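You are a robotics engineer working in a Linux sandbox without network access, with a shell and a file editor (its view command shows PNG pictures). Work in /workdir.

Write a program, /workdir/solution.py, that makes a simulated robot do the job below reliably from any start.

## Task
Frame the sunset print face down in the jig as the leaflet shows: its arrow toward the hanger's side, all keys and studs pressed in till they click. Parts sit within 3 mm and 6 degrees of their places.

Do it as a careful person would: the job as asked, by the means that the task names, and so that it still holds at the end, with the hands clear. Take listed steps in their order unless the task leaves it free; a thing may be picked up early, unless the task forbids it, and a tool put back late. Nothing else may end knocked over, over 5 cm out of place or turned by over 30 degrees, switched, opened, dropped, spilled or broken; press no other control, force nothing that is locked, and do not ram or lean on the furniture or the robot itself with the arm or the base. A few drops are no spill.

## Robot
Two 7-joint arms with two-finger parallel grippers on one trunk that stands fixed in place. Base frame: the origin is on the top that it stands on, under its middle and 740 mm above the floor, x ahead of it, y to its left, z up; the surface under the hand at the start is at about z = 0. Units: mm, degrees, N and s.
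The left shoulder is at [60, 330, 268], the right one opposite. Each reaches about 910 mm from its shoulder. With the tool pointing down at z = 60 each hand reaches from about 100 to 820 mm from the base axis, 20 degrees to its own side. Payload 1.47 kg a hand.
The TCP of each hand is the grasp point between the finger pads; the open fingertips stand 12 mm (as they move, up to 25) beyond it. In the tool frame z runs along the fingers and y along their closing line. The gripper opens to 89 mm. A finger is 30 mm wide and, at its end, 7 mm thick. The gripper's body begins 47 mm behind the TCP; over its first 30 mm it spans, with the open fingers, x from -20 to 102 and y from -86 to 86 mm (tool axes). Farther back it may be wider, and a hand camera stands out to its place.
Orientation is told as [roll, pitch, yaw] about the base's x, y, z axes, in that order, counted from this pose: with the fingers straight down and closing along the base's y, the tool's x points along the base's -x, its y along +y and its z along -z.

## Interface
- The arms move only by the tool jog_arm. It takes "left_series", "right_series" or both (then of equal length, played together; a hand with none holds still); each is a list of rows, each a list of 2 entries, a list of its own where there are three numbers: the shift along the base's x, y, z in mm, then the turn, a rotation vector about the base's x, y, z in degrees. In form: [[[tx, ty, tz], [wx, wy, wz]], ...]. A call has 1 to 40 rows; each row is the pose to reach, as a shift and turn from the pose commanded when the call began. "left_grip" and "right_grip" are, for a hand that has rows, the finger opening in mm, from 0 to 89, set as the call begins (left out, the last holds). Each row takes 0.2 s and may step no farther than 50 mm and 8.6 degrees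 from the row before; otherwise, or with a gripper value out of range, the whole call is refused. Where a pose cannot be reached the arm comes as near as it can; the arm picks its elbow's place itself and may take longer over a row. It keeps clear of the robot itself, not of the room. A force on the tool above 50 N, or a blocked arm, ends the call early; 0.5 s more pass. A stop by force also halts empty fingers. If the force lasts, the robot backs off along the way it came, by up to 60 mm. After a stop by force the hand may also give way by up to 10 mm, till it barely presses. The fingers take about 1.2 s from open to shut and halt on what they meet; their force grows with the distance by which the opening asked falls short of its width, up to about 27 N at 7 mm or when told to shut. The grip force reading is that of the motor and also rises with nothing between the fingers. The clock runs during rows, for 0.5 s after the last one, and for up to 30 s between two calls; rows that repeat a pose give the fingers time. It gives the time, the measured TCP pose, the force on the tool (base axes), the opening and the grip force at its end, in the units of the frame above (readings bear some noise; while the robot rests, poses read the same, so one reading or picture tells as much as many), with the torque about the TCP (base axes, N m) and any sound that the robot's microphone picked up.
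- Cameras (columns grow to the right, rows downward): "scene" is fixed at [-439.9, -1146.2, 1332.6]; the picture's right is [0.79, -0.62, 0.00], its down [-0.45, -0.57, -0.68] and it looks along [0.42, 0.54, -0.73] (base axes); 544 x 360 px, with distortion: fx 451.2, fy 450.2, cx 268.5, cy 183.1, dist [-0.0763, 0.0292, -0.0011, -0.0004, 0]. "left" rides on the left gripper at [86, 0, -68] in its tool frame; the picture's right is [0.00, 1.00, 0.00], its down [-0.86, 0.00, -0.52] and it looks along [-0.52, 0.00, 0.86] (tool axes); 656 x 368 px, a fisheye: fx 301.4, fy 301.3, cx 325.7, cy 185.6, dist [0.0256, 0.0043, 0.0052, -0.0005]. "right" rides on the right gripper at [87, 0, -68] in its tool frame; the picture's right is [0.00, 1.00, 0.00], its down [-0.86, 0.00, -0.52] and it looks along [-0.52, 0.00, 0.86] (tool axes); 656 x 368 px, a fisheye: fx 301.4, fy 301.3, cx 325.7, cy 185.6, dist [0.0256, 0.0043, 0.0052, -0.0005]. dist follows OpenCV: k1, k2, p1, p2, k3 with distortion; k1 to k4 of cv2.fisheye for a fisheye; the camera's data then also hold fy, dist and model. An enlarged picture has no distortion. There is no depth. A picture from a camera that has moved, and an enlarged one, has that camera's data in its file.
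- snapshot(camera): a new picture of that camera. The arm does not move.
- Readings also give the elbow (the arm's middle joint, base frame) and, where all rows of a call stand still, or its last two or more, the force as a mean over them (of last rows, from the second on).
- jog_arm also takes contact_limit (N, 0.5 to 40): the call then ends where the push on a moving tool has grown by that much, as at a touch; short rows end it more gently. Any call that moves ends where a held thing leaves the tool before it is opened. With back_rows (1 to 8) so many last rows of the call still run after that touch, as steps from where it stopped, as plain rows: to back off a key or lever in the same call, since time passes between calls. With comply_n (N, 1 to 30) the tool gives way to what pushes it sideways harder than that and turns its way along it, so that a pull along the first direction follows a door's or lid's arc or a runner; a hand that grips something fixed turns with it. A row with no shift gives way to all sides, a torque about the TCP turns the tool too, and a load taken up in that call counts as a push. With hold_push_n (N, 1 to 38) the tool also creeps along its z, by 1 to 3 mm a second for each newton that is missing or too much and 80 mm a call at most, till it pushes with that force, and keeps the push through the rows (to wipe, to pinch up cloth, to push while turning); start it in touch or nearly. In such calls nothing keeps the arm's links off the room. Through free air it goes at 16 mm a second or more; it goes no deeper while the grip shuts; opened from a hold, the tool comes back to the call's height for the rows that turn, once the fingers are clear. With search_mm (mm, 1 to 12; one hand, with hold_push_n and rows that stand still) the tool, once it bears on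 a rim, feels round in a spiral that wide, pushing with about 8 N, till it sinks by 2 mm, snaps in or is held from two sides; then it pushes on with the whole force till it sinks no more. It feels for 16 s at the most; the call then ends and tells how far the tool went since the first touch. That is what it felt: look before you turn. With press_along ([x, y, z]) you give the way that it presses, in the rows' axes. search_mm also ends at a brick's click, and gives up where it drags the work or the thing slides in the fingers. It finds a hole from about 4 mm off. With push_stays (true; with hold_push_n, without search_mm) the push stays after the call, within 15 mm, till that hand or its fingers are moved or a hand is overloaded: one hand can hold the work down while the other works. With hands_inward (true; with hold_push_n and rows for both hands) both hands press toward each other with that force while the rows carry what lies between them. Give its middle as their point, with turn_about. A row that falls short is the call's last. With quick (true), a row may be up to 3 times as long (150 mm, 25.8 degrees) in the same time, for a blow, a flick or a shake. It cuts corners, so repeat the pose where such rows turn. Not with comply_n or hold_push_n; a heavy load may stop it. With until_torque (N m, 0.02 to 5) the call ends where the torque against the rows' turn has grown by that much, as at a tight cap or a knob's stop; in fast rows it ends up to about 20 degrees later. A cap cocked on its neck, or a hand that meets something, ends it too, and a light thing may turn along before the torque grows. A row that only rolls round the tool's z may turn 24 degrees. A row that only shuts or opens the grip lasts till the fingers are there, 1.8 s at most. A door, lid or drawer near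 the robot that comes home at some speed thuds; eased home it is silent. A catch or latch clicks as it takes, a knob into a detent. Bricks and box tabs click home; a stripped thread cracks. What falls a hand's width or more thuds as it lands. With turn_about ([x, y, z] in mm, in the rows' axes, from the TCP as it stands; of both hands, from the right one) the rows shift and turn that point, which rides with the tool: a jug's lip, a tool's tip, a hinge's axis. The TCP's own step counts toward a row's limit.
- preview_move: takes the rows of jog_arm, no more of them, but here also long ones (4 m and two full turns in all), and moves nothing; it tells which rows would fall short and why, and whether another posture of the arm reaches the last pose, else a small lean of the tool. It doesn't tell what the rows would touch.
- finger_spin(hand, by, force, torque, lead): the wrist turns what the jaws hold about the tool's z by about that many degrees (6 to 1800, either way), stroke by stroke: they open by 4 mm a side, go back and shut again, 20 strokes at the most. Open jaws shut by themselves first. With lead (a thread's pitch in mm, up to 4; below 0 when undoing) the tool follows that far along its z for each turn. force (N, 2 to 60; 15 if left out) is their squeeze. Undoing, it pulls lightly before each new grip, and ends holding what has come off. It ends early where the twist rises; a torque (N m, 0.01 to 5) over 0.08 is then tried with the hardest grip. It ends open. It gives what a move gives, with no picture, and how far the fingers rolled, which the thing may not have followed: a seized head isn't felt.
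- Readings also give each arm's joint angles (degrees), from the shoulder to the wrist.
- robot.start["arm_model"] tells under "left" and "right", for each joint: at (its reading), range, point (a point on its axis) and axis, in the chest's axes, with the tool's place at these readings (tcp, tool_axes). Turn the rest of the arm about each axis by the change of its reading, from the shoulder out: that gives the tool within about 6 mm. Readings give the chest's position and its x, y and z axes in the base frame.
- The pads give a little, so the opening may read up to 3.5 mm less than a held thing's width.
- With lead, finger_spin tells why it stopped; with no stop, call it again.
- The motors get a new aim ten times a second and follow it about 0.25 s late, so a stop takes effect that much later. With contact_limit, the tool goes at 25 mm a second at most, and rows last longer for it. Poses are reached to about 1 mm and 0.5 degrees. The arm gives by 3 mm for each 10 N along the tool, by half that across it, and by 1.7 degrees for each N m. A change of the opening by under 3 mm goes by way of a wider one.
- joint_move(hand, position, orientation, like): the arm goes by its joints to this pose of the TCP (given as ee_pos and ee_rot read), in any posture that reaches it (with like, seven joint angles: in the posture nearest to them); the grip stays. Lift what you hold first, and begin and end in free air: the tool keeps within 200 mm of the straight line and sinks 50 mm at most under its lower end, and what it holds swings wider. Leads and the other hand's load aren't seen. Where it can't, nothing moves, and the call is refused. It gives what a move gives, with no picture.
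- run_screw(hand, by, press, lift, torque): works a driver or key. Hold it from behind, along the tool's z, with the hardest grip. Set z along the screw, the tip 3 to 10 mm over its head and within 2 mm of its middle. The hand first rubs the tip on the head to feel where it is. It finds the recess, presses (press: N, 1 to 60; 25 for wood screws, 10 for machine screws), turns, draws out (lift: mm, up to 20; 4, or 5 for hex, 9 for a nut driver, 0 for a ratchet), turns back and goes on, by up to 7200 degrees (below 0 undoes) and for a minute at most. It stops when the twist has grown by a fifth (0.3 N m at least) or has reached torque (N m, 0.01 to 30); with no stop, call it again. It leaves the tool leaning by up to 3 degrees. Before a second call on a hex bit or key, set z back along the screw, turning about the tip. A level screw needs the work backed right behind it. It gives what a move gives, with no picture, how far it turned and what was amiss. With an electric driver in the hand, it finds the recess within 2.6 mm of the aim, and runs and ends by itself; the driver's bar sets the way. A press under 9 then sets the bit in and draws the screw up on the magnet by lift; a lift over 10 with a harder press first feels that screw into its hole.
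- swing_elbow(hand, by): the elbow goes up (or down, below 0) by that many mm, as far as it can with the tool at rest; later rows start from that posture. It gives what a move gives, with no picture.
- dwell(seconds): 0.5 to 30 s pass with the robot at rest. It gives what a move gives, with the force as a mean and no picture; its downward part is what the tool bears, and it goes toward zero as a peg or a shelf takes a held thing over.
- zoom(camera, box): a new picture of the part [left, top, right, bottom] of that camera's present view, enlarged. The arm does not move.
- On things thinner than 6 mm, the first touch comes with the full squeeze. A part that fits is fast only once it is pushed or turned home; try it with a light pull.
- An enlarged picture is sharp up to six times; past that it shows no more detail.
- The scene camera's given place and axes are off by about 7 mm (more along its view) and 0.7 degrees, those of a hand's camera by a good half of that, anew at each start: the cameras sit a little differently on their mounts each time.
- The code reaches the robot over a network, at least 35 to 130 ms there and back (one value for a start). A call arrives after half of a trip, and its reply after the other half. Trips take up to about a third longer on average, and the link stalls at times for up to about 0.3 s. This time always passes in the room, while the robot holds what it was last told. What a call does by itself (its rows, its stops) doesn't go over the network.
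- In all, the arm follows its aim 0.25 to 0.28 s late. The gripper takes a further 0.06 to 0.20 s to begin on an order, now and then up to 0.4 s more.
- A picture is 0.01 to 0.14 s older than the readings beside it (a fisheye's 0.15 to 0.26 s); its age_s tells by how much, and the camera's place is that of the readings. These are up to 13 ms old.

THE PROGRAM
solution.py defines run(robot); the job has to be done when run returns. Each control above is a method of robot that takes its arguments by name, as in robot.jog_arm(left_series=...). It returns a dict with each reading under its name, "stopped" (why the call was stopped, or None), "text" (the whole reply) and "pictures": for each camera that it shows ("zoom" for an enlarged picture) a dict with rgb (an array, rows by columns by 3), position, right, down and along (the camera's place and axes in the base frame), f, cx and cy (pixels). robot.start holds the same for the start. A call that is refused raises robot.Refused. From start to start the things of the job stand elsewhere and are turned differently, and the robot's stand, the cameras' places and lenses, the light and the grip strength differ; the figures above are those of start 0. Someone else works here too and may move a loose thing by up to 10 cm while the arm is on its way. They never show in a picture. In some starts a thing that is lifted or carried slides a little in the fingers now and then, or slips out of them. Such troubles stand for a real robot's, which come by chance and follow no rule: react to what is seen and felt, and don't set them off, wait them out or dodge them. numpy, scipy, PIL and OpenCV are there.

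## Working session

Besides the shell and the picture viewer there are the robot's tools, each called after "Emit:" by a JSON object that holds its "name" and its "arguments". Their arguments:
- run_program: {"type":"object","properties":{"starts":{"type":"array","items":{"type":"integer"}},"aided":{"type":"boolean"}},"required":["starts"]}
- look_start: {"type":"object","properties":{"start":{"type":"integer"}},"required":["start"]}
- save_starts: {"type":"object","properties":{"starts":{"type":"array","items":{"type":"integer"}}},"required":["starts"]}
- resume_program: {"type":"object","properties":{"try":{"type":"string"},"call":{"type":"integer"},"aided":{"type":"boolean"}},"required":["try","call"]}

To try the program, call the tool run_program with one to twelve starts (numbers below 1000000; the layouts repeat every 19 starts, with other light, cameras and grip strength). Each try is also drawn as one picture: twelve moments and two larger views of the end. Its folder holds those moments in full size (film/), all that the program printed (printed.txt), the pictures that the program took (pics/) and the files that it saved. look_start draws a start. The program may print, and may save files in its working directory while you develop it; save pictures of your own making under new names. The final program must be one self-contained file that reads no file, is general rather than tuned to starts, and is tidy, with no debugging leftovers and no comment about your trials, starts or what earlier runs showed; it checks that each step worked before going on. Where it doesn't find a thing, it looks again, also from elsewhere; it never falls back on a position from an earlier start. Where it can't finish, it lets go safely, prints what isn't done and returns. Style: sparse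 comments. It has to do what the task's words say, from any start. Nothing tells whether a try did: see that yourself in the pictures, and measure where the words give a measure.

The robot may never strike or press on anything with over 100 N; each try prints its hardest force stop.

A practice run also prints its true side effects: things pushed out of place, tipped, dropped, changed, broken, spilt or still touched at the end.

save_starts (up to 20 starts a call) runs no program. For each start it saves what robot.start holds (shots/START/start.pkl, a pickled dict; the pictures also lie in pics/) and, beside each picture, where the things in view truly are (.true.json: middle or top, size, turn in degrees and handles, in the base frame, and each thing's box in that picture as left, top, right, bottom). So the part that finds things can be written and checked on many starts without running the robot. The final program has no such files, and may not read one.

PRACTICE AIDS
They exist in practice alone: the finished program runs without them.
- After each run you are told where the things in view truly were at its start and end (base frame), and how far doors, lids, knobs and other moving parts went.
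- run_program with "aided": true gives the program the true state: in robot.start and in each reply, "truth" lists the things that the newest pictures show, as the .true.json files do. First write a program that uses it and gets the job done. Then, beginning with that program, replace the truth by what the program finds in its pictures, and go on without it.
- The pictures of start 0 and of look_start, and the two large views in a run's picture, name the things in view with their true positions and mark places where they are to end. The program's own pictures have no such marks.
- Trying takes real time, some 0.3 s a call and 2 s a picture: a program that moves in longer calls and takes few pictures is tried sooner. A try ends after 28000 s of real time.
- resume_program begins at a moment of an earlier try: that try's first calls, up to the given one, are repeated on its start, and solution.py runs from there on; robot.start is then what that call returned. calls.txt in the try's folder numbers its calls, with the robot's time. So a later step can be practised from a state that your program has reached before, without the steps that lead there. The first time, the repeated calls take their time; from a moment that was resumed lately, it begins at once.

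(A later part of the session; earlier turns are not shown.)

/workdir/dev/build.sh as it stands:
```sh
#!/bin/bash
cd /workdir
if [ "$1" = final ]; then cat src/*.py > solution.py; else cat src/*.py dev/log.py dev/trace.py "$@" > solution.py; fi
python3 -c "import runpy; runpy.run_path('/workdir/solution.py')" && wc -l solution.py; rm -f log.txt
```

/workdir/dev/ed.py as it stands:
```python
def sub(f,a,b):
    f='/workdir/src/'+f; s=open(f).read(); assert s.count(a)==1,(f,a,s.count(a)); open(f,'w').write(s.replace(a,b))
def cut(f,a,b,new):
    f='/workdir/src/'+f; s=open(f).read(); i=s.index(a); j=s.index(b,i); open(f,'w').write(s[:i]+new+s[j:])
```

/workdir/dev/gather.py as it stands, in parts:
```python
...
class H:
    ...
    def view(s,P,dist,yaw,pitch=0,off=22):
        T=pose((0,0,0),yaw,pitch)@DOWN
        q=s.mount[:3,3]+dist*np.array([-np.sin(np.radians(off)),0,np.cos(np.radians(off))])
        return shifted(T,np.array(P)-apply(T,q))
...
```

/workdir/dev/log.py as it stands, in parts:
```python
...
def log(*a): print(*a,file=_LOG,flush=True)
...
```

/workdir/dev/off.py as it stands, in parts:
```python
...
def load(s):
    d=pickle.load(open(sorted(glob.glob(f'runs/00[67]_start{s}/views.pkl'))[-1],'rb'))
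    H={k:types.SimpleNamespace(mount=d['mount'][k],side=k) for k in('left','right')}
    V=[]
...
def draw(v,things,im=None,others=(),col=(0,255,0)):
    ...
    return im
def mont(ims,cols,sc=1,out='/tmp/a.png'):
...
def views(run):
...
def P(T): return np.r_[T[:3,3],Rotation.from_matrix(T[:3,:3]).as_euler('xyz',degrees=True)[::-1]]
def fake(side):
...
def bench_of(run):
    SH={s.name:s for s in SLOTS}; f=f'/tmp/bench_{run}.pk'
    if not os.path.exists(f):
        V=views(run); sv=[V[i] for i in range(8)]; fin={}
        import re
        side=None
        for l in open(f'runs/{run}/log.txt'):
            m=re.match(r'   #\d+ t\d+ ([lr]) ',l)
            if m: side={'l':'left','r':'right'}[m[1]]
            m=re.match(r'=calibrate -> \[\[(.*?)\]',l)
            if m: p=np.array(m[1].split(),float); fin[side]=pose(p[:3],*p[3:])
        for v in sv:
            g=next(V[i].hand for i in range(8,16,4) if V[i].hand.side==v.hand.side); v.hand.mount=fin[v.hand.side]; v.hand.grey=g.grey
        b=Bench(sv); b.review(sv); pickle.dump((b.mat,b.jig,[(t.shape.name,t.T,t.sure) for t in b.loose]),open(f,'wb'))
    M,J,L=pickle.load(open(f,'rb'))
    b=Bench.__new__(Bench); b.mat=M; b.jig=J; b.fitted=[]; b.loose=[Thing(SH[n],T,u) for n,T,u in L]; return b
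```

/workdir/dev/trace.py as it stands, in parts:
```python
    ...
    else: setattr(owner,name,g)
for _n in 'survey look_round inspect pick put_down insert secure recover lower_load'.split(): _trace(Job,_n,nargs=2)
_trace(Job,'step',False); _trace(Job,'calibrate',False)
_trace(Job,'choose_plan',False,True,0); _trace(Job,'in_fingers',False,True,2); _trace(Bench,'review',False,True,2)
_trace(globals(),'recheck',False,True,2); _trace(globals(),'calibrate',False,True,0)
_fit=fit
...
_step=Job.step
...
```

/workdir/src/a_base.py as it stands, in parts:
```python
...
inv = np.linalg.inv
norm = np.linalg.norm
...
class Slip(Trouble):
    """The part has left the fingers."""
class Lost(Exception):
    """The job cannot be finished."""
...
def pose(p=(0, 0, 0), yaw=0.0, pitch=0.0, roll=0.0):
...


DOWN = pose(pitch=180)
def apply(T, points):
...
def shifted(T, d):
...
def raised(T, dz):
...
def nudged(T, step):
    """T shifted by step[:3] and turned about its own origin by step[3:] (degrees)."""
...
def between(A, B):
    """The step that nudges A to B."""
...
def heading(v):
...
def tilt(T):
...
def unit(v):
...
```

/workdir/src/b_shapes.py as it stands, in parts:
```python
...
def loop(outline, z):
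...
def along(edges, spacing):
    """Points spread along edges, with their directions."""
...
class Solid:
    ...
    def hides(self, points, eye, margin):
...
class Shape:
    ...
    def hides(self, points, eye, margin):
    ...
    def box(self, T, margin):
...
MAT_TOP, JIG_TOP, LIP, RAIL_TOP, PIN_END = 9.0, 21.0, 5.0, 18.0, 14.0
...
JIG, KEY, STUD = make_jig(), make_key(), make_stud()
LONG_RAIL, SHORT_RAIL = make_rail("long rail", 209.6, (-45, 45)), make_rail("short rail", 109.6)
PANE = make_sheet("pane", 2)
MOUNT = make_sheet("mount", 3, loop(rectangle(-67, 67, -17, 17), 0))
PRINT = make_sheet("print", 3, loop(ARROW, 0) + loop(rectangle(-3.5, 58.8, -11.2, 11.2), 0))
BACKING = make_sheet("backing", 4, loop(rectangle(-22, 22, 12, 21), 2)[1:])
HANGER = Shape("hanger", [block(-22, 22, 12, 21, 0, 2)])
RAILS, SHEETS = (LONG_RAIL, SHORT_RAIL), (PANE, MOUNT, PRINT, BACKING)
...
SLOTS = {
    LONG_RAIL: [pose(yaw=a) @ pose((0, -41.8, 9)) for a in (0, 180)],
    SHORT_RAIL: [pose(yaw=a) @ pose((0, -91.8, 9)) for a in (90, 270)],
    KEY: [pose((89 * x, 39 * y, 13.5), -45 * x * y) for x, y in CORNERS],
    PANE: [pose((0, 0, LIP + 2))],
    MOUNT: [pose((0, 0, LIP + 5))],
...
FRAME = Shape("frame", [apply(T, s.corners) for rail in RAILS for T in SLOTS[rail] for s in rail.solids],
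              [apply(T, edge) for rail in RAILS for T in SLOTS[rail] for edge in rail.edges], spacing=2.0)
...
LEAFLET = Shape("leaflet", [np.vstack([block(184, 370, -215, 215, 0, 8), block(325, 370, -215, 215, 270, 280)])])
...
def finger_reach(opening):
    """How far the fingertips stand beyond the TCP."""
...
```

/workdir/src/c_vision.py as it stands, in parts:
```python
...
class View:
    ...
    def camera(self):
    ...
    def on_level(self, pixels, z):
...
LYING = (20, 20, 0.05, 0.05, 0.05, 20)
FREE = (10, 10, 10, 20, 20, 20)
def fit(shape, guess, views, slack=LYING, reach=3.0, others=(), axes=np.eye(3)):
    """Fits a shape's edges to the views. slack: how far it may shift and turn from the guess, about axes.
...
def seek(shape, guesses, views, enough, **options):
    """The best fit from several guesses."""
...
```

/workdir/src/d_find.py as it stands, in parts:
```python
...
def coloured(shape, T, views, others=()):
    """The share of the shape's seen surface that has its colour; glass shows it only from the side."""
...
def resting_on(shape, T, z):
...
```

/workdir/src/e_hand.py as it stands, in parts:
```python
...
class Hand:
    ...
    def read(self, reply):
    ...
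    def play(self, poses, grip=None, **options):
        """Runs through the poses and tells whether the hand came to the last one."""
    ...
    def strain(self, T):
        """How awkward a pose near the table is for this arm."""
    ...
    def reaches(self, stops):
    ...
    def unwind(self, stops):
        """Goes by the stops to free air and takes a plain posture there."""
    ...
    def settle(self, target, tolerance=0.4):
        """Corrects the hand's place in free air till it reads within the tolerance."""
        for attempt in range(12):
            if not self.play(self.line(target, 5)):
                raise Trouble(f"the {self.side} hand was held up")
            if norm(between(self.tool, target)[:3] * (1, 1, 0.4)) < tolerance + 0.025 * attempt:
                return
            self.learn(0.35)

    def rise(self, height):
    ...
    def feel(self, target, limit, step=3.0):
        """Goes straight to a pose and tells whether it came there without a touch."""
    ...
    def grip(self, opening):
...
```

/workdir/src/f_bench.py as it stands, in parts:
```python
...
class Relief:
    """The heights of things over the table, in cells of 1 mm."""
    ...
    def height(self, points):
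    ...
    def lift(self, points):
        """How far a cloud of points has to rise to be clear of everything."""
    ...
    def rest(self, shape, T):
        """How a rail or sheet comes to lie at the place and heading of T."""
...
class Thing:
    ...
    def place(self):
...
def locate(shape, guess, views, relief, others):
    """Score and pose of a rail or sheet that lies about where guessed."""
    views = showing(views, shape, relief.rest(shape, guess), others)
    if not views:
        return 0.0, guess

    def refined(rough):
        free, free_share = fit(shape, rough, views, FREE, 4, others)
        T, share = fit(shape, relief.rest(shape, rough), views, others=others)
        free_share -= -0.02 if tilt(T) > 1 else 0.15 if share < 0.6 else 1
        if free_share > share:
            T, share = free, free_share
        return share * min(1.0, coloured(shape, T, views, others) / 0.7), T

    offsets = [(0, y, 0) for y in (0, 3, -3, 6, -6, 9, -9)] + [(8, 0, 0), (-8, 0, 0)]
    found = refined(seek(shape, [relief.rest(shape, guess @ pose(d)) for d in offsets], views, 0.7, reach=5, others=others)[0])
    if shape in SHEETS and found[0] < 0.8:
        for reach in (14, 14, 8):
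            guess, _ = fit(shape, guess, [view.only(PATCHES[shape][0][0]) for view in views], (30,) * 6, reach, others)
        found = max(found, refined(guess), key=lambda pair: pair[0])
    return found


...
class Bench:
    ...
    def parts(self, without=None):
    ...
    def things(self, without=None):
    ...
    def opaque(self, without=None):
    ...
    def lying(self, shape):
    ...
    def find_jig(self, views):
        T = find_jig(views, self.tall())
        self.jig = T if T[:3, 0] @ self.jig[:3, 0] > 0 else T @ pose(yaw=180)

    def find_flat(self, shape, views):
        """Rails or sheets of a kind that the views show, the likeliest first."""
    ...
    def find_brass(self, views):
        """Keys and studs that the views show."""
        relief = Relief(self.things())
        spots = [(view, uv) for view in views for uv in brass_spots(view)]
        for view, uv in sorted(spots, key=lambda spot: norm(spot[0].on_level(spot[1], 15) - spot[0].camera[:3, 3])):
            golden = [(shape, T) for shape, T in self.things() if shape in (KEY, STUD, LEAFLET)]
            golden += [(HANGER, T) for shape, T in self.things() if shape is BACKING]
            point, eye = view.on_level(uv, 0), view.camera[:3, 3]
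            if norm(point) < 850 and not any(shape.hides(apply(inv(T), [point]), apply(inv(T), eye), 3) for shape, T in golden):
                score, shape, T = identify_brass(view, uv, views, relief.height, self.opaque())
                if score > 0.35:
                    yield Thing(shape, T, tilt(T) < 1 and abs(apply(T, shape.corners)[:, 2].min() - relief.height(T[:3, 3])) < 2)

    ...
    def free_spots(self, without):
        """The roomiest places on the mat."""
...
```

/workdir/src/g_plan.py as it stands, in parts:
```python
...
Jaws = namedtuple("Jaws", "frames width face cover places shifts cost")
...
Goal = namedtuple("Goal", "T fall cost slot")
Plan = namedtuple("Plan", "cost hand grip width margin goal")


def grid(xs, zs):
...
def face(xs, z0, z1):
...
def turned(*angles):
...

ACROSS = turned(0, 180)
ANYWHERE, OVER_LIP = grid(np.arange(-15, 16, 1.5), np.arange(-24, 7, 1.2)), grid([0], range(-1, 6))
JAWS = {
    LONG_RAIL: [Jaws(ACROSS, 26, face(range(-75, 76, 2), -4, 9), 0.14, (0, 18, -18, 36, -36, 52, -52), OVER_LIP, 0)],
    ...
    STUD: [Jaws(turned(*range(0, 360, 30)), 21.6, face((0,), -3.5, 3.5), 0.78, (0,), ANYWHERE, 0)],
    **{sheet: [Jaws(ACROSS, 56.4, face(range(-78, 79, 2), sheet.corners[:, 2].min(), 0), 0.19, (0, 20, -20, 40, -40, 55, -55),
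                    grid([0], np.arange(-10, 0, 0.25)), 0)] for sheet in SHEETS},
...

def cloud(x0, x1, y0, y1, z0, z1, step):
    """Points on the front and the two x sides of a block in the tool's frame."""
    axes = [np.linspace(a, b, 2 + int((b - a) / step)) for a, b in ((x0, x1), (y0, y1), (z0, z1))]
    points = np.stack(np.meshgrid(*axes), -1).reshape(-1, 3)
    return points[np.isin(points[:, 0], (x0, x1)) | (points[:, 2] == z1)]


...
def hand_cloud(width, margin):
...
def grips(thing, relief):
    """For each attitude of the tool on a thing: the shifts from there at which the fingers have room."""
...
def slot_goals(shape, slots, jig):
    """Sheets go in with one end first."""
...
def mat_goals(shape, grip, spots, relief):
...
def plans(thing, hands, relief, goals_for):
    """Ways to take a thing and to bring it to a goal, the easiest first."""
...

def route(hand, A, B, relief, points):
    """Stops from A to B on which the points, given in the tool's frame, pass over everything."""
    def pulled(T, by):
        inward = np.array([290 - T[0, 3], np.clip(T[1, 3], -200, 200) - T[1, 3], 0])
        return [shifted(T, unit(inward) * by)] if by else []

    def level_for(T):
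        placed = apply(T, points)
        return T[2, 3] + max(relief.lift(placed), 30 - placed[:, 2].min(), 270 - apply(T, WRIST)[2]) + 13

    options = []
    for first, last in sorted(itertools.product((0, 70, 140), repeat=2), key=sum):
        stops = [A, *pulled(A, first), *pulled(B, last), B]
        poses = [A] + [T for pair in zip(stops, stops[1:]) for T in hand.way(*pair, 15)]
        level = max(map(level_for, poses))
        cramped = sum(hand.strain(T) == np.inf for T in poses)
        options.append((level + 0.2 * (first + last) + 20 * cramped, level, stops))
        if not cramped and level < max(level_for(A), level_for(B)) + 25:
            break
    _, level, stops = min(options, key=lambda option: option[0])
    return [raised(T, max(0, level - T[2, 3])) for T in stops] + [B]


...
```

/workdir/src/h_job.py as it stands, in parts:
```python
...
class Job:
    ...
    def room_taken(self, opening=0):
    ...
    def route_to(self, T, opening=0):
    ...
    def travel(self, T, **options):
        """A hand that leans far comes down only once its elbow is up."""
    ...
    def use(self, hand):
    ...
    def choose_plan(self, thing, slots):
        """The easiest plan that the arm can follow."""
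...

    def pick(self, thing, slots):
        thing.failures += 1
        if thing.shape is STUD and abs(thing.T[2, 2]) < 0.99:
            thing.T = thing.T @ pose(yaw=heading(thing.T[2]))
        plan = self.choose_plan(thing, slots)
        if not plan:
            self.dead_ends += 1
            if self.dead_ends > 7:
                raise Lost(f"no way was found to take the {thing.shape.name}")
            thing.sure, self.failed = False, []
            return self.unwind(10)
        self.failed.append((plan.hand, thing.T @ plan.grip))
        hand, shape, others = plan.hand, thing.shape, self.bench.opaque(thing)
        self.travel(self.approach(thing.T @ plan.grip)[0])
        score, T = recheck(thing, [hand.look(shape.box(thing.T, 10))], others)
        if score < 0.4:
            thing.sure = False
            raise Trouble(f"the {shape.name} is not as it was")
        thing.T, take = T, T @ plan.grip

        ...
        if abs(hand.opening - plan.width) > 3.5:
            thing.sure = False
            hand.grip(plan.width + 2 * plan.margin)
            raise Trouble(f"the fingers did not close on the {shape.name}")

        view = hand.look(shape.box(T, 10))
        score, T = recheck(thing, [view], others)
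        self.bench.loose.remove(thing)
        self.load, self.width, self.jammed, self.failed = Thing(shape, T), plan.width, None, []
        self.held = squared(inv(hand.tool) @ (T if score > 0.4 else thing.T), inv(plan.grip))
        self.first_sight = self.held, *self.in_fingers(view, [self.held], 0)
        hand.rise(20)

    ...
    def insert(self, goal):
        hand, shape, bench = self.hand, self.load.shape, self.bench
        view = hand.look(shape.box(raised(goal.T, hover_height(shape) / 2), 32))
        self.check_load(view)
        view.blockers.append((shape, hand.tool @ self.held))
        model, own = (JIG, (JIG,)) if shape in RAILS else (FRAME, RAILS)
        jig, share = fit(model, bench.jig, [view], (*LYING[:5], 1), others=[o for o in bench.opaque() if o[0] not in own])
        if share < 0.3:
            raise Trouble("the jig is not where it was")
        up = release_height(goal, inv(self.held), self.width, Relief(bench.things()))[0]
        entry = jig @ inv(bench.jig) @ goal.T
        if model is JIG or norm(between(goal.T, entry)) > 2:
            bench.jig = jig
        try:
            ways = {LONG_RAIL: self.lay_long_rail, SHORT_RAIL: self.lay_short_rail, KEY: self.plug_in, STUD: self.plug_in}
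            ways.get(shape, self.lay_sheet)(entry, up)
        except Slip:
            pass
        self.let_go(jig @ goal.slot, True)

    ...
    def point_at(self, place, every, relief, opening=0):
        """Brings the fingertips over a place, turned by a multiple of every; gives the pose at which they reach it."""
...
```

```bash
cd /workdir && sed -n '455,492p' runs/019_start127/log.txt | grep -v "preview\|=recheck <[a-jl-z]" | cut -c1-200 | sed 's/ M\[.*\] o/ o/; s/ J\[.*\]//' ; cat > /tmp/u1.py <<'E'
exec(open('/workdir/dev/off.py').read())
V=views('019_start127')
def H(*p): return pose(p[:3],*p[3:])
ims=[draw(V[53],[(KEY,V[53].tool@H(-4.06,0.28,28.78,179.75,36.4,180))]),draw(V[54],[(KEY,V[54].tool@H(-0.32,-0.28,25.56,179.69,37.12,179.98))]),
draw(V[77],[(MOUNT,V[77].tool@H(-2.24,0.38,16.07,0.23,9.28,179.57))]),draw(V[78],[(MOUNT,V[78].tool@H(-1.89,0.19,15.84,0.26,9.27,179.36))])]
mont(ims,2,0.8)
E
python3 /tmp/u1.py
```

```text
=choose_plan -> Plan(c20.3 left w12.6 m8.0 tip[-1.5 0. 6.4] Goal([450.9 154.2 34.5 135. 0. 0. ] slot) put[442. 164. 61. 135. 36. 0.])
   #351 t574 l n40 d[ -50.4 -803.  -182.4]  -> [179.1,-219.8,97.3] [-0.2,33.0,78.2] F[0.6,-0.4,0.1] o28.5 g0.0 
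   #352 t575 l n3 d[ -4.  -63.4 -14.4]  -> [175.0,-283.3,82.7] [0.0,35.5,77.0] F[0.2,-0.2,0.7] o28.5 g0.0 
   #353 t577 l n6 d[ 0.  0. -5.]  -> [175.3,-283.3,78.7] [-0.1,35.6,77.0] F[-0.3,0.4,0.6] o28.5 g0.0 
   #354 zoom v52 
=recheck <key [ 172.7 -299.3 6.4 77.1 -0. 0. ] s1 f1> [v52] -> [0.91 [ 172.33 -299.09 6.41 76.9 -0. 0. ]]
   #355 t578 l n3 d[ -0.3   0.2 -25. ]  -> [174.4,-283.2,54.6] [-0.1,35.7,76.9] F[0.3,0.3,0.4] o28.5 g0.0 
   #356 t580 l n7 d[ -0.   0. -20.] {'contact_limit': 4} -> [174.5,-283.0,34.4] [-0.1,35.6,76.9] F[-0.4,-0.4,0.7] o28.5 g0.0 
   #357 t581 l n1 d[0. 0. 0.]  -> [174.5,-282.9,34.4] [-0.1,35.6,77.0] F[0.6,-0.2,0.3] o28.5 g0.0 
   #358 t582 l n1 d[ 0.3 -1.1 -0.4]  -> [174.9,-284.1,34.2] [-0.1,35.6,77.0] F[-0.3,-0.2,-0.8] o28.5 g0.0 
   #359 t582 l n1 d[ 0.2 -0.7 -0.4]  -> [175.1,-284.9,33.9] [-0.1,35.6,77.0] F[-0.3,0.9,0.1] o28.5 g0.0 
   #360 t583 l n1 d[ 0.1 -0.4 -0.3]  -> [175.2,-284.9,33.0] [-0.1,35.6,77.0] F[-0.9,-0.9,-0.1] o28.5 g0.1 
   #361 t584 l n1 d[ 0.  -0.4  0. ]  -> [175.4,-286.0,33.1] [-0.1,35.6,77.0] F[0.5,-0.2,-0.3] o28.5 g0.1 
   #362 t585 l n1 d[0. 0. 0.] {'left_grip': 0.0} -> [175.3,-286.0,32.9] [-0.1,35.6,77.0] F[-0.7,0.0,0.2] o12.8 g26.2 
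   #363 t586 l n2 d[0. 0. 0.]  -> [175.3,-286.0,32.9] [-0.1,35.6,77.0] F[0.1,-0.2,0.1] o12.8 g26.4 
   #364 zoom v53 
=recheck <key [ 172.3 -299.1 6.4 76.9 -0. 0. ] s1 f1> [v53] -> [0.90 [ 172.15 -299.05 6.41 78.25 -0. 0. ]]
=in_fingers v53 -> [[ -4.06 0.28 28.78 179.75 36.4 180. ] 0.94]
   #365 t588 l n6 d[ 0.  0. 20.]  -> [175.8,-285.3,52.3] [-0.1,35.6,77.0] F[0.9,0.9,0.9] o12.8 g25.6 
   #367 t594 l n21 d[266.2 450.   31.8]  -> [442.4,164.6,83.9] [-0.2,35.4,134.9] F[0.2,-0.5,-0.1] o12.8 g26.1 
   #368 t595 l n6 d[ 0.   0.  -1.9]  -> [442.1,164.1,82.7] [-0.3,35.4,134.7] F[-0.2,-0.1,0.1] o12.8 g25.9 
INSERT Goal([450.9 154.2 34.5 135. 0. 0. ] slot)
   #369 zoom v54 
=in_fingers v54 -> [[ -0.32 -0.28 25.56 179.69 37.12 179.98] 0.74]
=fit frame [v54] [-0.1   0.26 -0.   -0.   -0.   -0.14] 0.88
   #370 t597 l n3 d[ -1.1   0.6 -13.8]  -> [441.4,163.9,71.3] [-0.3,35.5,134.7] F[-1.4,0.6,5.7] o12.8 g26.0 
   #371 t598 l n1 d[-0.3  0.2 -0.7]  -> [441.4,163.9,71.3] [-0.4,35.7,134.7] F[-0.1,1.2,5.3] o12.8 g25.9 
   #372 t599 l n1 d[-0.3  0.2 -0.7]  -> [441.4,164.0,71.2] [-0.4,35.7,134.7] F[-1.7,0.8,8.7] o12.8 g26.2 
   #373 t599 l n1 d[-0.3  0.2 -0.7]  -> [441.4,164.1,71.2] [-0.4,35.8,134.6] F[-0.2,-1.4,7.8] o12.8 g25.9 
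   #374 t600 l n1 d[-0.3  0.1 -0.7]  -> [441.4,164.2,71.1] [-0.4,35.8,134.7] F[0.7,-0.6,9.8] o12.8 g25.7 
   #375 t601 l n1 d[-0.3  0.1 -0.7]  -> [441.4,164.3,71.1] [-0.4,35.9,134.7] F[-0.4,-0.1,11.5] o12.8 g25.9 
   #376 t602 l n1 d[-0.3  0.1 -0.7]  -> [441.4,164.4,71.0] [-0.4,35.9,134.6] F[-0.7,0.0,15.1] o12.8 g26.1 
   #377 t603 l n1 d[-0.3  0.  -0.6]  -> [441.5,164.4,71.0] [-0.4,35.9,134.7] F[-0.2,0.4,13.3] o12.8 g26.0 
   #378 t604 l n1 d[-0.4  0.  -0.6]  -> [441.3,164.5,71.0] [-0.5,36.1,134.6] F[0.4,-1.1,15.7] o12.8 g26.2 
   #379 t604 l n1 d[-0.3 -0.  -0.6]  -> [441.4,164.7,71.0] [0.0,36.1,134.9] F[0.6,0.4,18.0] o12.8 g26.1 
```

View /tmp/a.png

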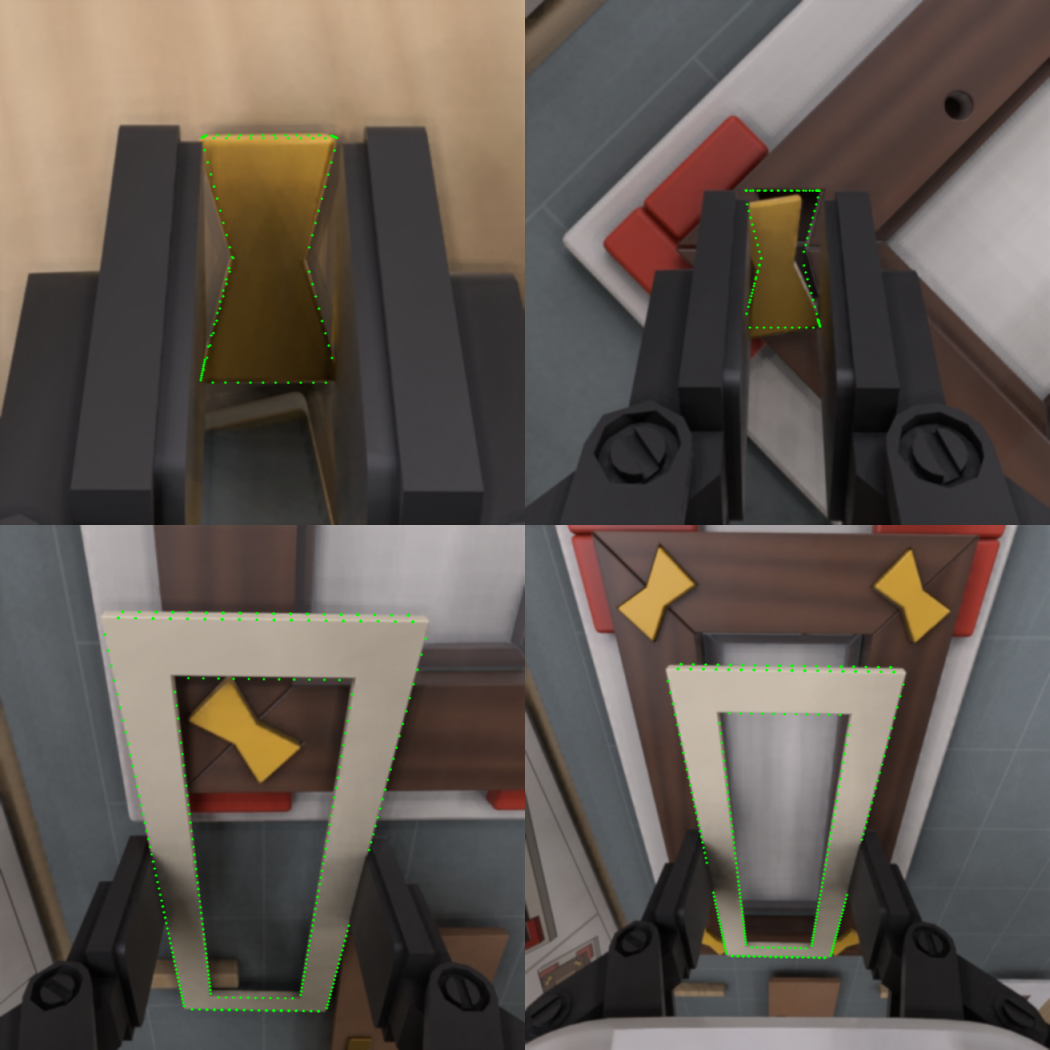

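```bash
cd /workdir && cat /tmp/t10.py; cp -r src /tmp/src_bak2; cat runs/019_start137/printed.txt | tail -5; ls runs/019_start137
```

```text
import re,glob,numpy as np
R=[]
for f in sorted(glob.glob('runs/01[789]*/log.txt')):
    for l in open(f):
        m=re.match(r'PICK <([a-z ]+) \[',l)
        if m: sh=m[1]
        m=re.match(r'=fit (frame|jig) \[(v\d+)\] \[(.*?)\] (\S+)',l)
        if m:
            d=np.array(m[3].split(),float); R.append((sh,d[0],d[1],d[5],float(m[4])))
            if np.hypot(*d[:2])>1.4 or float(m[4])<0.45: print(f[5:18],sh,m[2],d[[0,1,5]],m[4])
for s in dict.fromkeys(r[0] for r in R):
    a=np.array([r[1:] for r in R if r[0]==s]); print(s,len(a),a[:,:3].std(0).round(2),np.percentile(a[:,3],[0,10,50]).round(2))
Looking again: a part was let go for practice.
Looking again: the mount is not seated.
Looking again: a part was let go for practice.
Looking again: a part was let go for practice.
Not done: stud. Stopped at the first of these, as it was not found on the table.
calls.txt
film
film.png
log.txt
pics
printed.txt
solution.py
views.pk
```

```bash
cd /workdir && cat > /tmp/u2.py <<'E'
exec(open('/workdir/dev/off.py').read())
import re
SH={s.name:s for s in SLOTS}
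def H(s): p=np.array(s.split(),float); return pose(p[:3],*p[3:])
out=[]
for run in sys.argv[1:]:
    V=views(run); jig=None
    for l in open(f'runs/{run}/log.txt'):
        m=re.match(r'PICK <([a-z ]+) \[',l)
        if m: sh=SH[m[1]]
        m=re.match(r'INSERT Goal\(\[(.*?)\]',l)
        if m: goal=H(m[1])
        m=re.match(r'=in_fingers v\d+ -> \[\[(.*?)\]',l)
        if m: held=H(m[1])
        m=re.match(r'=fit (frame|jig) \[v(\d+)\] \[(.*?)\] (\S+)',l)
        if m and m[1]=='jig' and sh is SHORT_RAIL: jig=nudged(goal@inv(SLOTS[sh][0]),np.array(m[3].split(),float))
        if m and m[1]=='frame':
            v=V[int(m[2])]; v.blockers.append((sh,v.tool@held))
            done=[(s,jig@T) for s in list(SLOTS)[:list(SLOTS).index(sh)] for T in SLOTS[s] if s is not PANE]
            oth=[(JIG,jig)]+[o for o in done if o[0] not in RAILS]
            r=[fit(FRAME,jig,[v],(*LYING[:5],1),reach,oth) for reach in (3,1.2)]
            r.append(fit(JIG,jig,[v],(*LYING[:5],1),3,done))
            r.append(fit(FRAME,r[-1][0],[v],(*LYING[:5],1),1.2,oth))
            e=[apply(T@inv(jig),goal[:3,3])[:2]-goal[:2,3] for T,_ in r]
            out.append(np.r_[np.ravel(e),[s for _,s in r]])
            if max(norm(x-e[0]) for x in (e[1],e[3]))>0.4: print(run,sh.name,m[2],out[-1])
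o=np.array(out); print(len(o),o[:,:8].std(0),o[:,8:].mean(0),o[:,8:].min(0))
E
export OMP_NUM_THREADS=1; (python3 /tmp/u2.py 019_start137 019_start134 018_start131 017_start113 019_start127 > /tmp/o1.txt 2>&1 &) ; python3 /tmp/u2.py 019_start114 019_start140 019_start142 019_start144 018_start116; sleep 5; cat /tmp/o1.txt
```

```text
019_start114 stud 109 [ 1.    1.61 -0.75 -0.35 -1.31 -0.19 -0.75 -0.35  0.58  0.81  1.    0.8 ]
019_start114 stud 116 [-1.03  0.23 -0.48  0.09  0.    0.   -0.48  0.09  0.79  0.86  0.    0.86]
019_start140 stud 108 [ 1.86 -0.7   0.98 -0.97  0.38 -0.56  0.98 -0.97  0.76  0.94  0.98  0.95]
019_start140 stud 116 [1.06 0.58 1.06 0.58 0.7  0.17 0.99 0.08 0.71 0.71 0.93 0.68]
019_start142 key 41 [-0.83 -0.83 -0.19 -0.02 -0.2  -0.31 -0.85 -0.83  0.8   0.84  1.    0.8 ]
019_start142 key 65 [-0.13 -1.17  0.62 -0.62  0.04 -0.24  0.63 -0.62  0.79  0.91  1.    0.9 ]
019_start144 key 49 [ 0.19 -0.35 -0.18  0.65 -0.47 -0.32  0.19 -0.34  0.7   0.72  1.    0.72]
019_start144 mount 73 [-1.08 -0.57 -1.16 -0.59 -0.86  0.1  -1.    0.48  0.77  0.76  1.    0.71]
019_start144 stud 115 [-0.81 -0.25 -0.82 -0.25 -1.23  0.37 -1.44 -0.1   0.66  0.66  0.97  0.91]
018_start116 key 34 [-0.11  0.9  -0.1   0.14  0.28  0.45 -0.11  0.9   0.83  0.69  0.99  0.83]
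018_start116 pane 56 [ 0.62  0.19 -0.07  0.34  0.51  0.26  0.64  0.19  0.79  0.76  1.    0.78]
018_start116 mount 59 [ 0.58  0.04 -0.01  0.2   0.57  0.13  0.74  0.09  0.66  0.76  1.    0.73]
018_start116 print 62 [0.82 0.25 0.04 0.3  0.54 0.26 0.84 0.25 0.75 0.82 1.   0.75]
018_start116 backing 65 [ 0.45  0.1  -0.06  0.32  0.5   0.16  0.46  0.1   0.79  0.77  1.    0.78]
59 [0.77 0.48 0.7  0.41 0.59 0.31 0.74 0.41] [0.79 0.8  0.92 0.8 ] [0.58 0.59 0.   0.58]
019_start137 mount 77 [-0.59 -2.88 -0.59 -0.39 -0.74 -0.14 -0.6  -0.41  0.86  0.98  1.    0.98]
019_start137 backing 93 [ 0.09  0.14  0.11  0.14 -0.67 -0.13 -0.45 -0.35  0.63  0.62  1.    0.62]
019_start134 key 85 [ 0.3   0.48 -0.28  0.22 -0.41  0.22 -0.28  0.23  0.66  0.64  0.93  0.64]
019_start134 stud 129 [-0.93  0.75 -0.21  0.71 -0.64  0.02 -0.93  0.75  0.8   0.79  1.    0.8 ]
019_start134 stud 134 [0.87 0.08 0.25 0.14 0.   0.   0.25 0.14 0.6  0.88 0.   0.88]
019_start134 stud 144 [ 0.52  0.33  0.51  0.33 -0.36  0.13  0.1  -0.01  0.66  0.66  0.92  0.77]
017_start113 key 42 [-0.37 -0.4  -0.37 -0.4   2.36  2.02  2.42  1.54  0.84  0.84  1.    0.49]
017_start113 key 54 [0.82 0.15 0.18 0.59 0.1  0.32 0.19 0.59 0.56 0.55 0.86 0.55]
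019_start127 key 61 [ 0.84 -0.61  0.63 -0.26  0.2  -0.34  0.63 -0.26  0.68  0.71  0.91  0.71]
52 [0.43 0.57 0.37 0.42 0.48 0.41 0.51 0.48] [0.76 0.77 0.95 0.76] [0.56 0.55 0.   0.49]
```

```bash
cd /workdir && cat > /tmp/e1.py <<'E'
exec(open('/workdir/dev/ed.py').read())
cut('h_job.py',"        model, own = (JIG, (JIG,))","        if share < 0.3:","        jig, share = bench.jig_as_seen(view, framed=shape not in RAILS)\n")
sub('h_job.py',"if model is JIG or norm","if shape in RAILS or norm")
sub('f_bench.py',"""        self.jig = T if T[:3, 0] @ self.jig[:3, 0] > 0 else T @ pose(yaw=180)
""","""        T = T if T[:3, 0] @ self.jig[:3, 0] > 0 else T @ pose(yaw=180)
        if norm(between(self.jig, T)) > 3:
            self.jig = T

    def jig_as_seen(self, view, framed):
        \"\"\"The jig's pose in a close view; once it holds the frame, that counts.\"\"\"
        def but(shapes):
            return [(shape, T) for shape, T in self.opaque() if shape not in shapes]

        slack = (*LYING[:5], 1)
        T, share = fit(JIG, self.jig, [view], slack, others=but([JIG]))
        if framed:
            return seek(FRAME, [T, self.jig], [view], 0.95, slack=slack, reach=1.2, others=but(RAILS))
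        return T, share
""")
cut('f_bench.py',"            golden = [(shape, T) for shape","                score, shape, T = identify_brass","""            golden = [(shape, T, 0) for shape, T in self.parts() if shape in (KEY, STUD)] + [(LEAFLET, self.mat, 20)]
            golden += [(HANGER, T, 0) for shape, T in self.parts() if shape is BACKING]
            known = any(shape.hides(apply(inv(T), [view.on_level(uv, z)]), apply(inv(T), view.camera[:3, 3]), 3)
                        for shape, T, z in golden)
            if not known and norm(view.on_level(uv, 0)) < 850:
""")
E
python3 /tmp/e1.py; cat > /tmp/u3.py <<'E'
exec(open('/workdir/dev/off.py').read())
import time
V=views('019_start134'); b=bench_of('019_start134')
b.loose=[t for t in b.loose if t.shape is not LONG_RAIL and norm(t.place[:2]-(300,0))>30]
rel=Relief(b.things()); vs=[V[24],V[25]]
g=pose((317,11.3,21.7),-85.3); ims=[]
for turn in (0,180):
  for roll in (45,90,-40,-70):
    G=resting_on(LONG_RAIL,g@pose(yaw=turn,roll=roll),9)
    T,s=fit(LONG_RAIL,G,vs,FREE,6,b.opaque()); T2,s2=fit(LONG_RAIL,T,vs,FREE,4,b.opaque())
    print(turn,roll,P(T),round(s,2),P(T2),round(s2,2),coloured(LONG_RAIL,T2,vs,b.opaque()))
E
python3 /tmp/u3.py
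```

```text
0 45 [316.82   9.37  26.67 -85.04  -0.41  40.72] 0.4 [316.89   8.38  26.6  -84.9   -0.65  40.54] 0.4 0.86519414
0 90 [312.88  11.92  16.88 -85.24  -0.04  95.17] 0.6 [313.72  14.45  18.11 -85.29   0.05  99.17] 0.57 0.9819372
0 -40 [318.37  13.58  27.11 -85.31   0.19 -40.98] 0.73 [317.97  18.46  27.17 -85.29   0.12 -40.97] 0.92 0.97349733
0 -70 [318.42  13.12  27.12 -85.34   0.22 -40.98] 0.74 [317.97  18.45  27.17 -85.29   0.12 -40.97] 0.92 0.97349733
180 45 [320.77  14.15  25.33  94.94   0.45  25.3 ] 0.47 [322.27  14.39  28.48  94.39  -0.79  25.05] 0.44 0.74104595
180 90 [314.96  11.44  23.74  94.66  -0.08 101.3 ] 0.57 [314.96  11.42  23.76  94.66  -0.09 101.31] 0.57 0.95543224
180 -40 [318.2   11.14  30.7   95.3    1.13 -42.95] 0.4 [318.33  10.17  30.76  95.35   1.18 -42.76] 0.41 0.9708091
180 -70 [316.65  11.18  36.26  94.7   -0.12 -65.73] 0.54 [316.54  12.44  36.27  94.69  -0.15 -65.72] 0.54 0.79380715
```

```bash
cd /workdir && cat > /tmp/e2.py <<'E'
exec(open('/workdir/dev/ed.py').read())
sub('f_bench.py',"""        found = max(found, refined(guess), key=lambda pair: pair[0])
    return found
""","""        found.append(refined(guess))
    if shape in RAILS and 0.25 < found[0][0] < 0.7:
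        for turn, roll in itertools.product((0, 180), (45, 90, -55)):
            T = resting_on(shape, guess @ pose(yaw=turn, roll=roll), relief.height(guess[:3, 3]))
            for reach in (6, 4):
                T, share = fit(shape, T, views, FREE, reach, others)
            found.append((share * (share > 0.7) * coloured(shape, T, views, others), T))
    return max(found, key=lambda pair: pair[0])
""")
sub('f_bench.py',"""    found = refined(seek(shape, [relief.rest(shape, guess @ pose(d)) for d in offsets], views, 0.7, reach=5, others=others)[0])
    if shape in SHEETS and found[0] < 0.8:""","""    guesses = [relief.rest(shape, guess @ pose(d)) for d in offsets]
    found = [refined(seek(shape, guesses, views, 0.7, reach=5, others=others)[0])]
    if shape in SHEETS and found[0][0] < 0.8:""")
cut('g_plan.py',"    **{sheet: [Jaws(ACROSS","}\n\n\ndef cloud","""    **{sheet: [Jaws(frames, 56.4, face(range(-78, 79, 2), sheet.corners[:, 2].min(), 0), 0.19,
                    (0, 20, -20, 40, -40, 55, -55), grid([0], np.arange(-10, 0, 0.25)), cost)
               for frames, cost in ((ACROSS, 0), (ASLANT, 6))] for sheet in SHEETS},
""")
sub('g_plan.py',"ACROSS = turned(0, 180)\n","ACROSS = turned(0, 180)\nASLANT = [pose((0, 0, -4.4), turn, roll=roll) for turn in (0, 180) for roll in (9, -9)]\n")
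sub('g_plan.py',"def route(hand","""def best_push(thing, relief, toward):
    \"\"\"Where shut fingertips start to push a thing along y, to more room or back onto its base.\"\"\"
    body = apply(thing.T, np.vstack([thing.shape.corners, thing.shape.edge_points[0]]))
    ring = along(loop(thing.shape.box(thing.T, 10)[:4, :2], 0), 4)[0]
    toppled = thing.shape in RAILS and tilt(thing.T) > 35
    options = [(np.inf, None)]
    for turn in range(0, 360, 15):
        way = pose(thing.place * (1, 1, 0), heading(thing.T[:3, 0]) + turn)
        ahead, band = way[:3, 1], apply(inv(way), body)
        band = band[abs(band[:, 0]) < 13]
        rear = band[:, 1].min()
        start = way @ pose((0, rear - 10, 0))
        tips = apply(start @ pose((0, 0, finger_reach(0))) @ DOWN, hand_cloud(0, 0))
        level, blocked = (max(relief.lift(points + d * ahead) for d in range(first, PUSH, 5))
                          for points, first in ((tips, 0), (body, 5)))
        if level < band[band[:, 1] < rear + 10, 2].max() - 1:
            cost = abs(relief.height(ring + PUSH * ahead) - MAT_TOP).mean() + 2 * max(0, blocked)
            cost += 60 * toppled * ahead @ thing.T[:3, 2] - ahead @ unit(toward - thing.place)
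            options.append((cost, raised(start, max(level + 0.3, toppled * body[:, 2].max() - 10))))
    return min(options, key=lambda option: option[0])[1]


def route(hand""")
sub('g_plan.py','''Plan = namedtuple("Plan", "cost hand grip width margin goal")
''','''Plan = namedtuple("Plan", "cost hand grip width margin goal")
PUSH = 35
''')
cut('h_job.py',"        plan = self.choose_plan(thing, slots)","        self.failed.append((plan.hand","""        plan = len(self.failed) < 4 and self.choose_plan(thing, slots)
        if not plan:
            return self.loosen(thing)
""")
sub('h_job.py',"    def pick(self, thing, slots):","""    def loosen(self, thing):
        \"\"\"For a part that cannot be taken: a fresh posture and look, or else a push.\"\"\"
        self.dead_ends += 1
        if self.dead_ends > 9:
            raise Lost(f"no way was found to take the {thing.shape.name}")
        tried, thing.sure, self.failed = self.dead_ends > 1 or self.failed, False, []
        self.unwind(10)
        relief = Relief(self.bench.things(thing))
        start = best_push(thing, relief, self.bench.free_spots(thing)[0])
        if tried and start is not None:
            self.use(min((self.hand, self.idle), key=lambda hand: min(hand.strain(start @ T @ DOWN) for T in ACROSS)))
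            self.hand.feel(self.point_at(start, 180, relief), 2, 1.5)
            self.hand.feel(shifted(self.hand.aim, PUSH * start[:3, 1]), 6, 2)
            self.hand.rise(30)

    def pick(self, thing, slots):""")
sub('h_job.py',"self.load, self.width, self.jammed, self.failed = Thing(shape, T), plan.width, None, []","self.load, self.width, self.failed, self.dead_ends = Thing(shape, T), plan.width, [], 0")
sub('e_hand.py',"""            if norm(between(self.tool, target)[:3] * (1, 1, 0.4)) < tolerance + 0.025 * attempt:""","""            if norm(between(self.tool, target)[:3] * (1, 1, 0.4)) < tolerance + 0.025 * attempt or self.force[2] > 7:""")
E
python3 /tmp/e2.py; cat > dev/lay.py <<'E'

# practice only: leaves parts in awkward places
_RNG=[]; _N={}
_deliver=Job.deliver
def _ldeliver(s,stage):
    if not _RNG: _RNG.append(np.random.default_rng(int(s.robot.start['pictures']['left']['rgb'].sum())))
    r=_RNG[0]; sh=s.load.shape; h=s.hand; b=s.bench
    n=_N[sh]=_N.get(sh,0)+1
    if n==1 and sh in SHEETS+RAILS and r.random()<0.75:
        rel=Relief(b.things()); mode=r.choice(['flat','edge','edge']) if sh in SHEETS else r.choice(['edge','roll'])
        for _ in range(30):
            spot=b.free_spots(None)[int(r.integers(2))]
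            if mode=='flat': T=pose((*spot[:2],9+8),r.uniform(0,360))
            elif mode=='roll': T=pose((*spot[:2],60),r.uniform(0,360),0,r.choice([-35,35]))
            else:
                k=int(r.integers(4)); T=b.jig@pose(yaw=90*k)@pose((r.uniform(-40,40),(75,125)[k%2]+(r.uniform(6,20) if sh in SHEETS else r.uniform(3,9)),0),r.choice([0,180])+r.uniform(-6,6))
            tool=T@inv(s.held); tool=raised(tool,max(0,rel.lift(apply(tool,np.vstack([s.room_taken(),hand_cloud(s.width,8)])))+(3 if sh in SHEETS else 20)))
            if tool[2,3]<110 and h.strain(tool)<3 and h.reaches(s.route_to(tool)): break
        log('DROP',sh.name,mode,P(tool@s.held).round())
        s.travel(tool); h.grip(s.width+16); h.play([h.aim]*3); h.rise(30); h.grip(0)
        raise Slip('a part was let go for practice')
    return _deliver(s,stage)
Job.deliver=_ldeliver
def _cap(s,shape):
    if s.robot.t>3200 or s.robot.n>1800: raise Lost('dev cap')
    return _step(s,shape)
Job.step=_cap
E
sed -i "s/recover lower_load'/recover lower_load loosen'/; s/^_trace(globals(),'recheck',False,True,2);/_trace(globals(),'best_push',False,True,0); &/" dev/trace.py
grep -n "PICK <print" runs/019_start139/log.txt | tail -2
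cat > /tmp/u3.py <<'E'
exec(open('/workdir/dev/off.py').read())
import time
V=views('019_start134'); b=bench_of('019_start134')
b.loose=[t for t in b.loose if t.shape is not LONG_RAIL and norm(t.place[:2]-(300,0))>30]
b.fitted=[(LONG_RAIL,max(SLOTS[LONG_RAIL],key=lambda T:(b.jig@T)[0,3]))]
t=time.time(); th=next(b.find_flat(LONG_RAIL,[V[24],V[25]])); print(P(th.T),time.time()-t)
print(P(best_push(th,Relief(b.things()),b.free_spots(None)[0])))
b=bench_of('019_start139'); b.loose=b.lying(STUD)+b.lying(BACKING); b.fitted=[(s,T) for s in list(SLOTS)[:5] for T in SLOTS[s]]
import re
l=[l for l in open('runs/019_start139/log.txt') if l.startswith('PICK <print')][-1]
p=np.array(re.search(r'\[(.*?)\]',l)[1].split(),float); th=Thing(PRINT,pose(p[:3],*p[3:])); rel=Relief(b.things())
print(P(b.jig),P(best_push(th,rel,b.free_spots(None)[0])))
t=time.time()
g=slot_goals(PRINT,SLOTS[PRINT],b.jig); sp=b.free_spots(None)
pl=plans(th,[fake('left'),fake('right')],rel,lambda grip:g+mat_goals(PRINT,grip,sp,rel)); print(len(pl),time.time()-t, len(list(grips(th,rel))))
for p in pl[:4]: print(round(p.cost,1),p.hand.side,P(th.T@p.grip@DOWN),p.margin,P(p.goal.T))
E
python3 /tmp/u3.py
```

```text
765:PICK <print [ 324.2 228.1 23.5 -100.5 -0.1 23.2] s1 f0>
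775:PICK <print [ 324.1 228. 23.4 -100.5 0. 23.2] s1 f0>
[317.97  18.46  27.16 -85.29   0.12 -40.97] 15.791343212127686
[343.52  20.56  32.71  94.71   0.     0.  ]
[412.52 115.14  21.02 -89.92  -0.04  -0.  ] [368.82 243.84  28.14 109.5    0.     0.  ]
12 1.0354149341583252 6
19.6 left [328.24 267.91  38.85  79.5    0.   -14.2 ] 2.5 [412.53 113.99  49.85 -89.92   7.96  -0.  ]
20.4 left [ 328.24  267.91   38.85 -100.5    -0.     14.2 ] 2.5 [412.53 113.99  49.85 -89.92   7.96  -0.  ]
20.7 left [310.93 174.5   38.85  79.5    0.   -14.2 ] 2.5 [412.52 116.34  49.85 -89.92  -8.04  -0.  ]
20.9 left [330.98 282.66  38.85  79.5    0.   -14.2 ] 2.5 [412.53 113.99  49.85 -89.92   7.96  -0.  ]
```

```bash
cd /workdir && dev/build.sh dev/lay.py
```

```text
1923 solution.py
```

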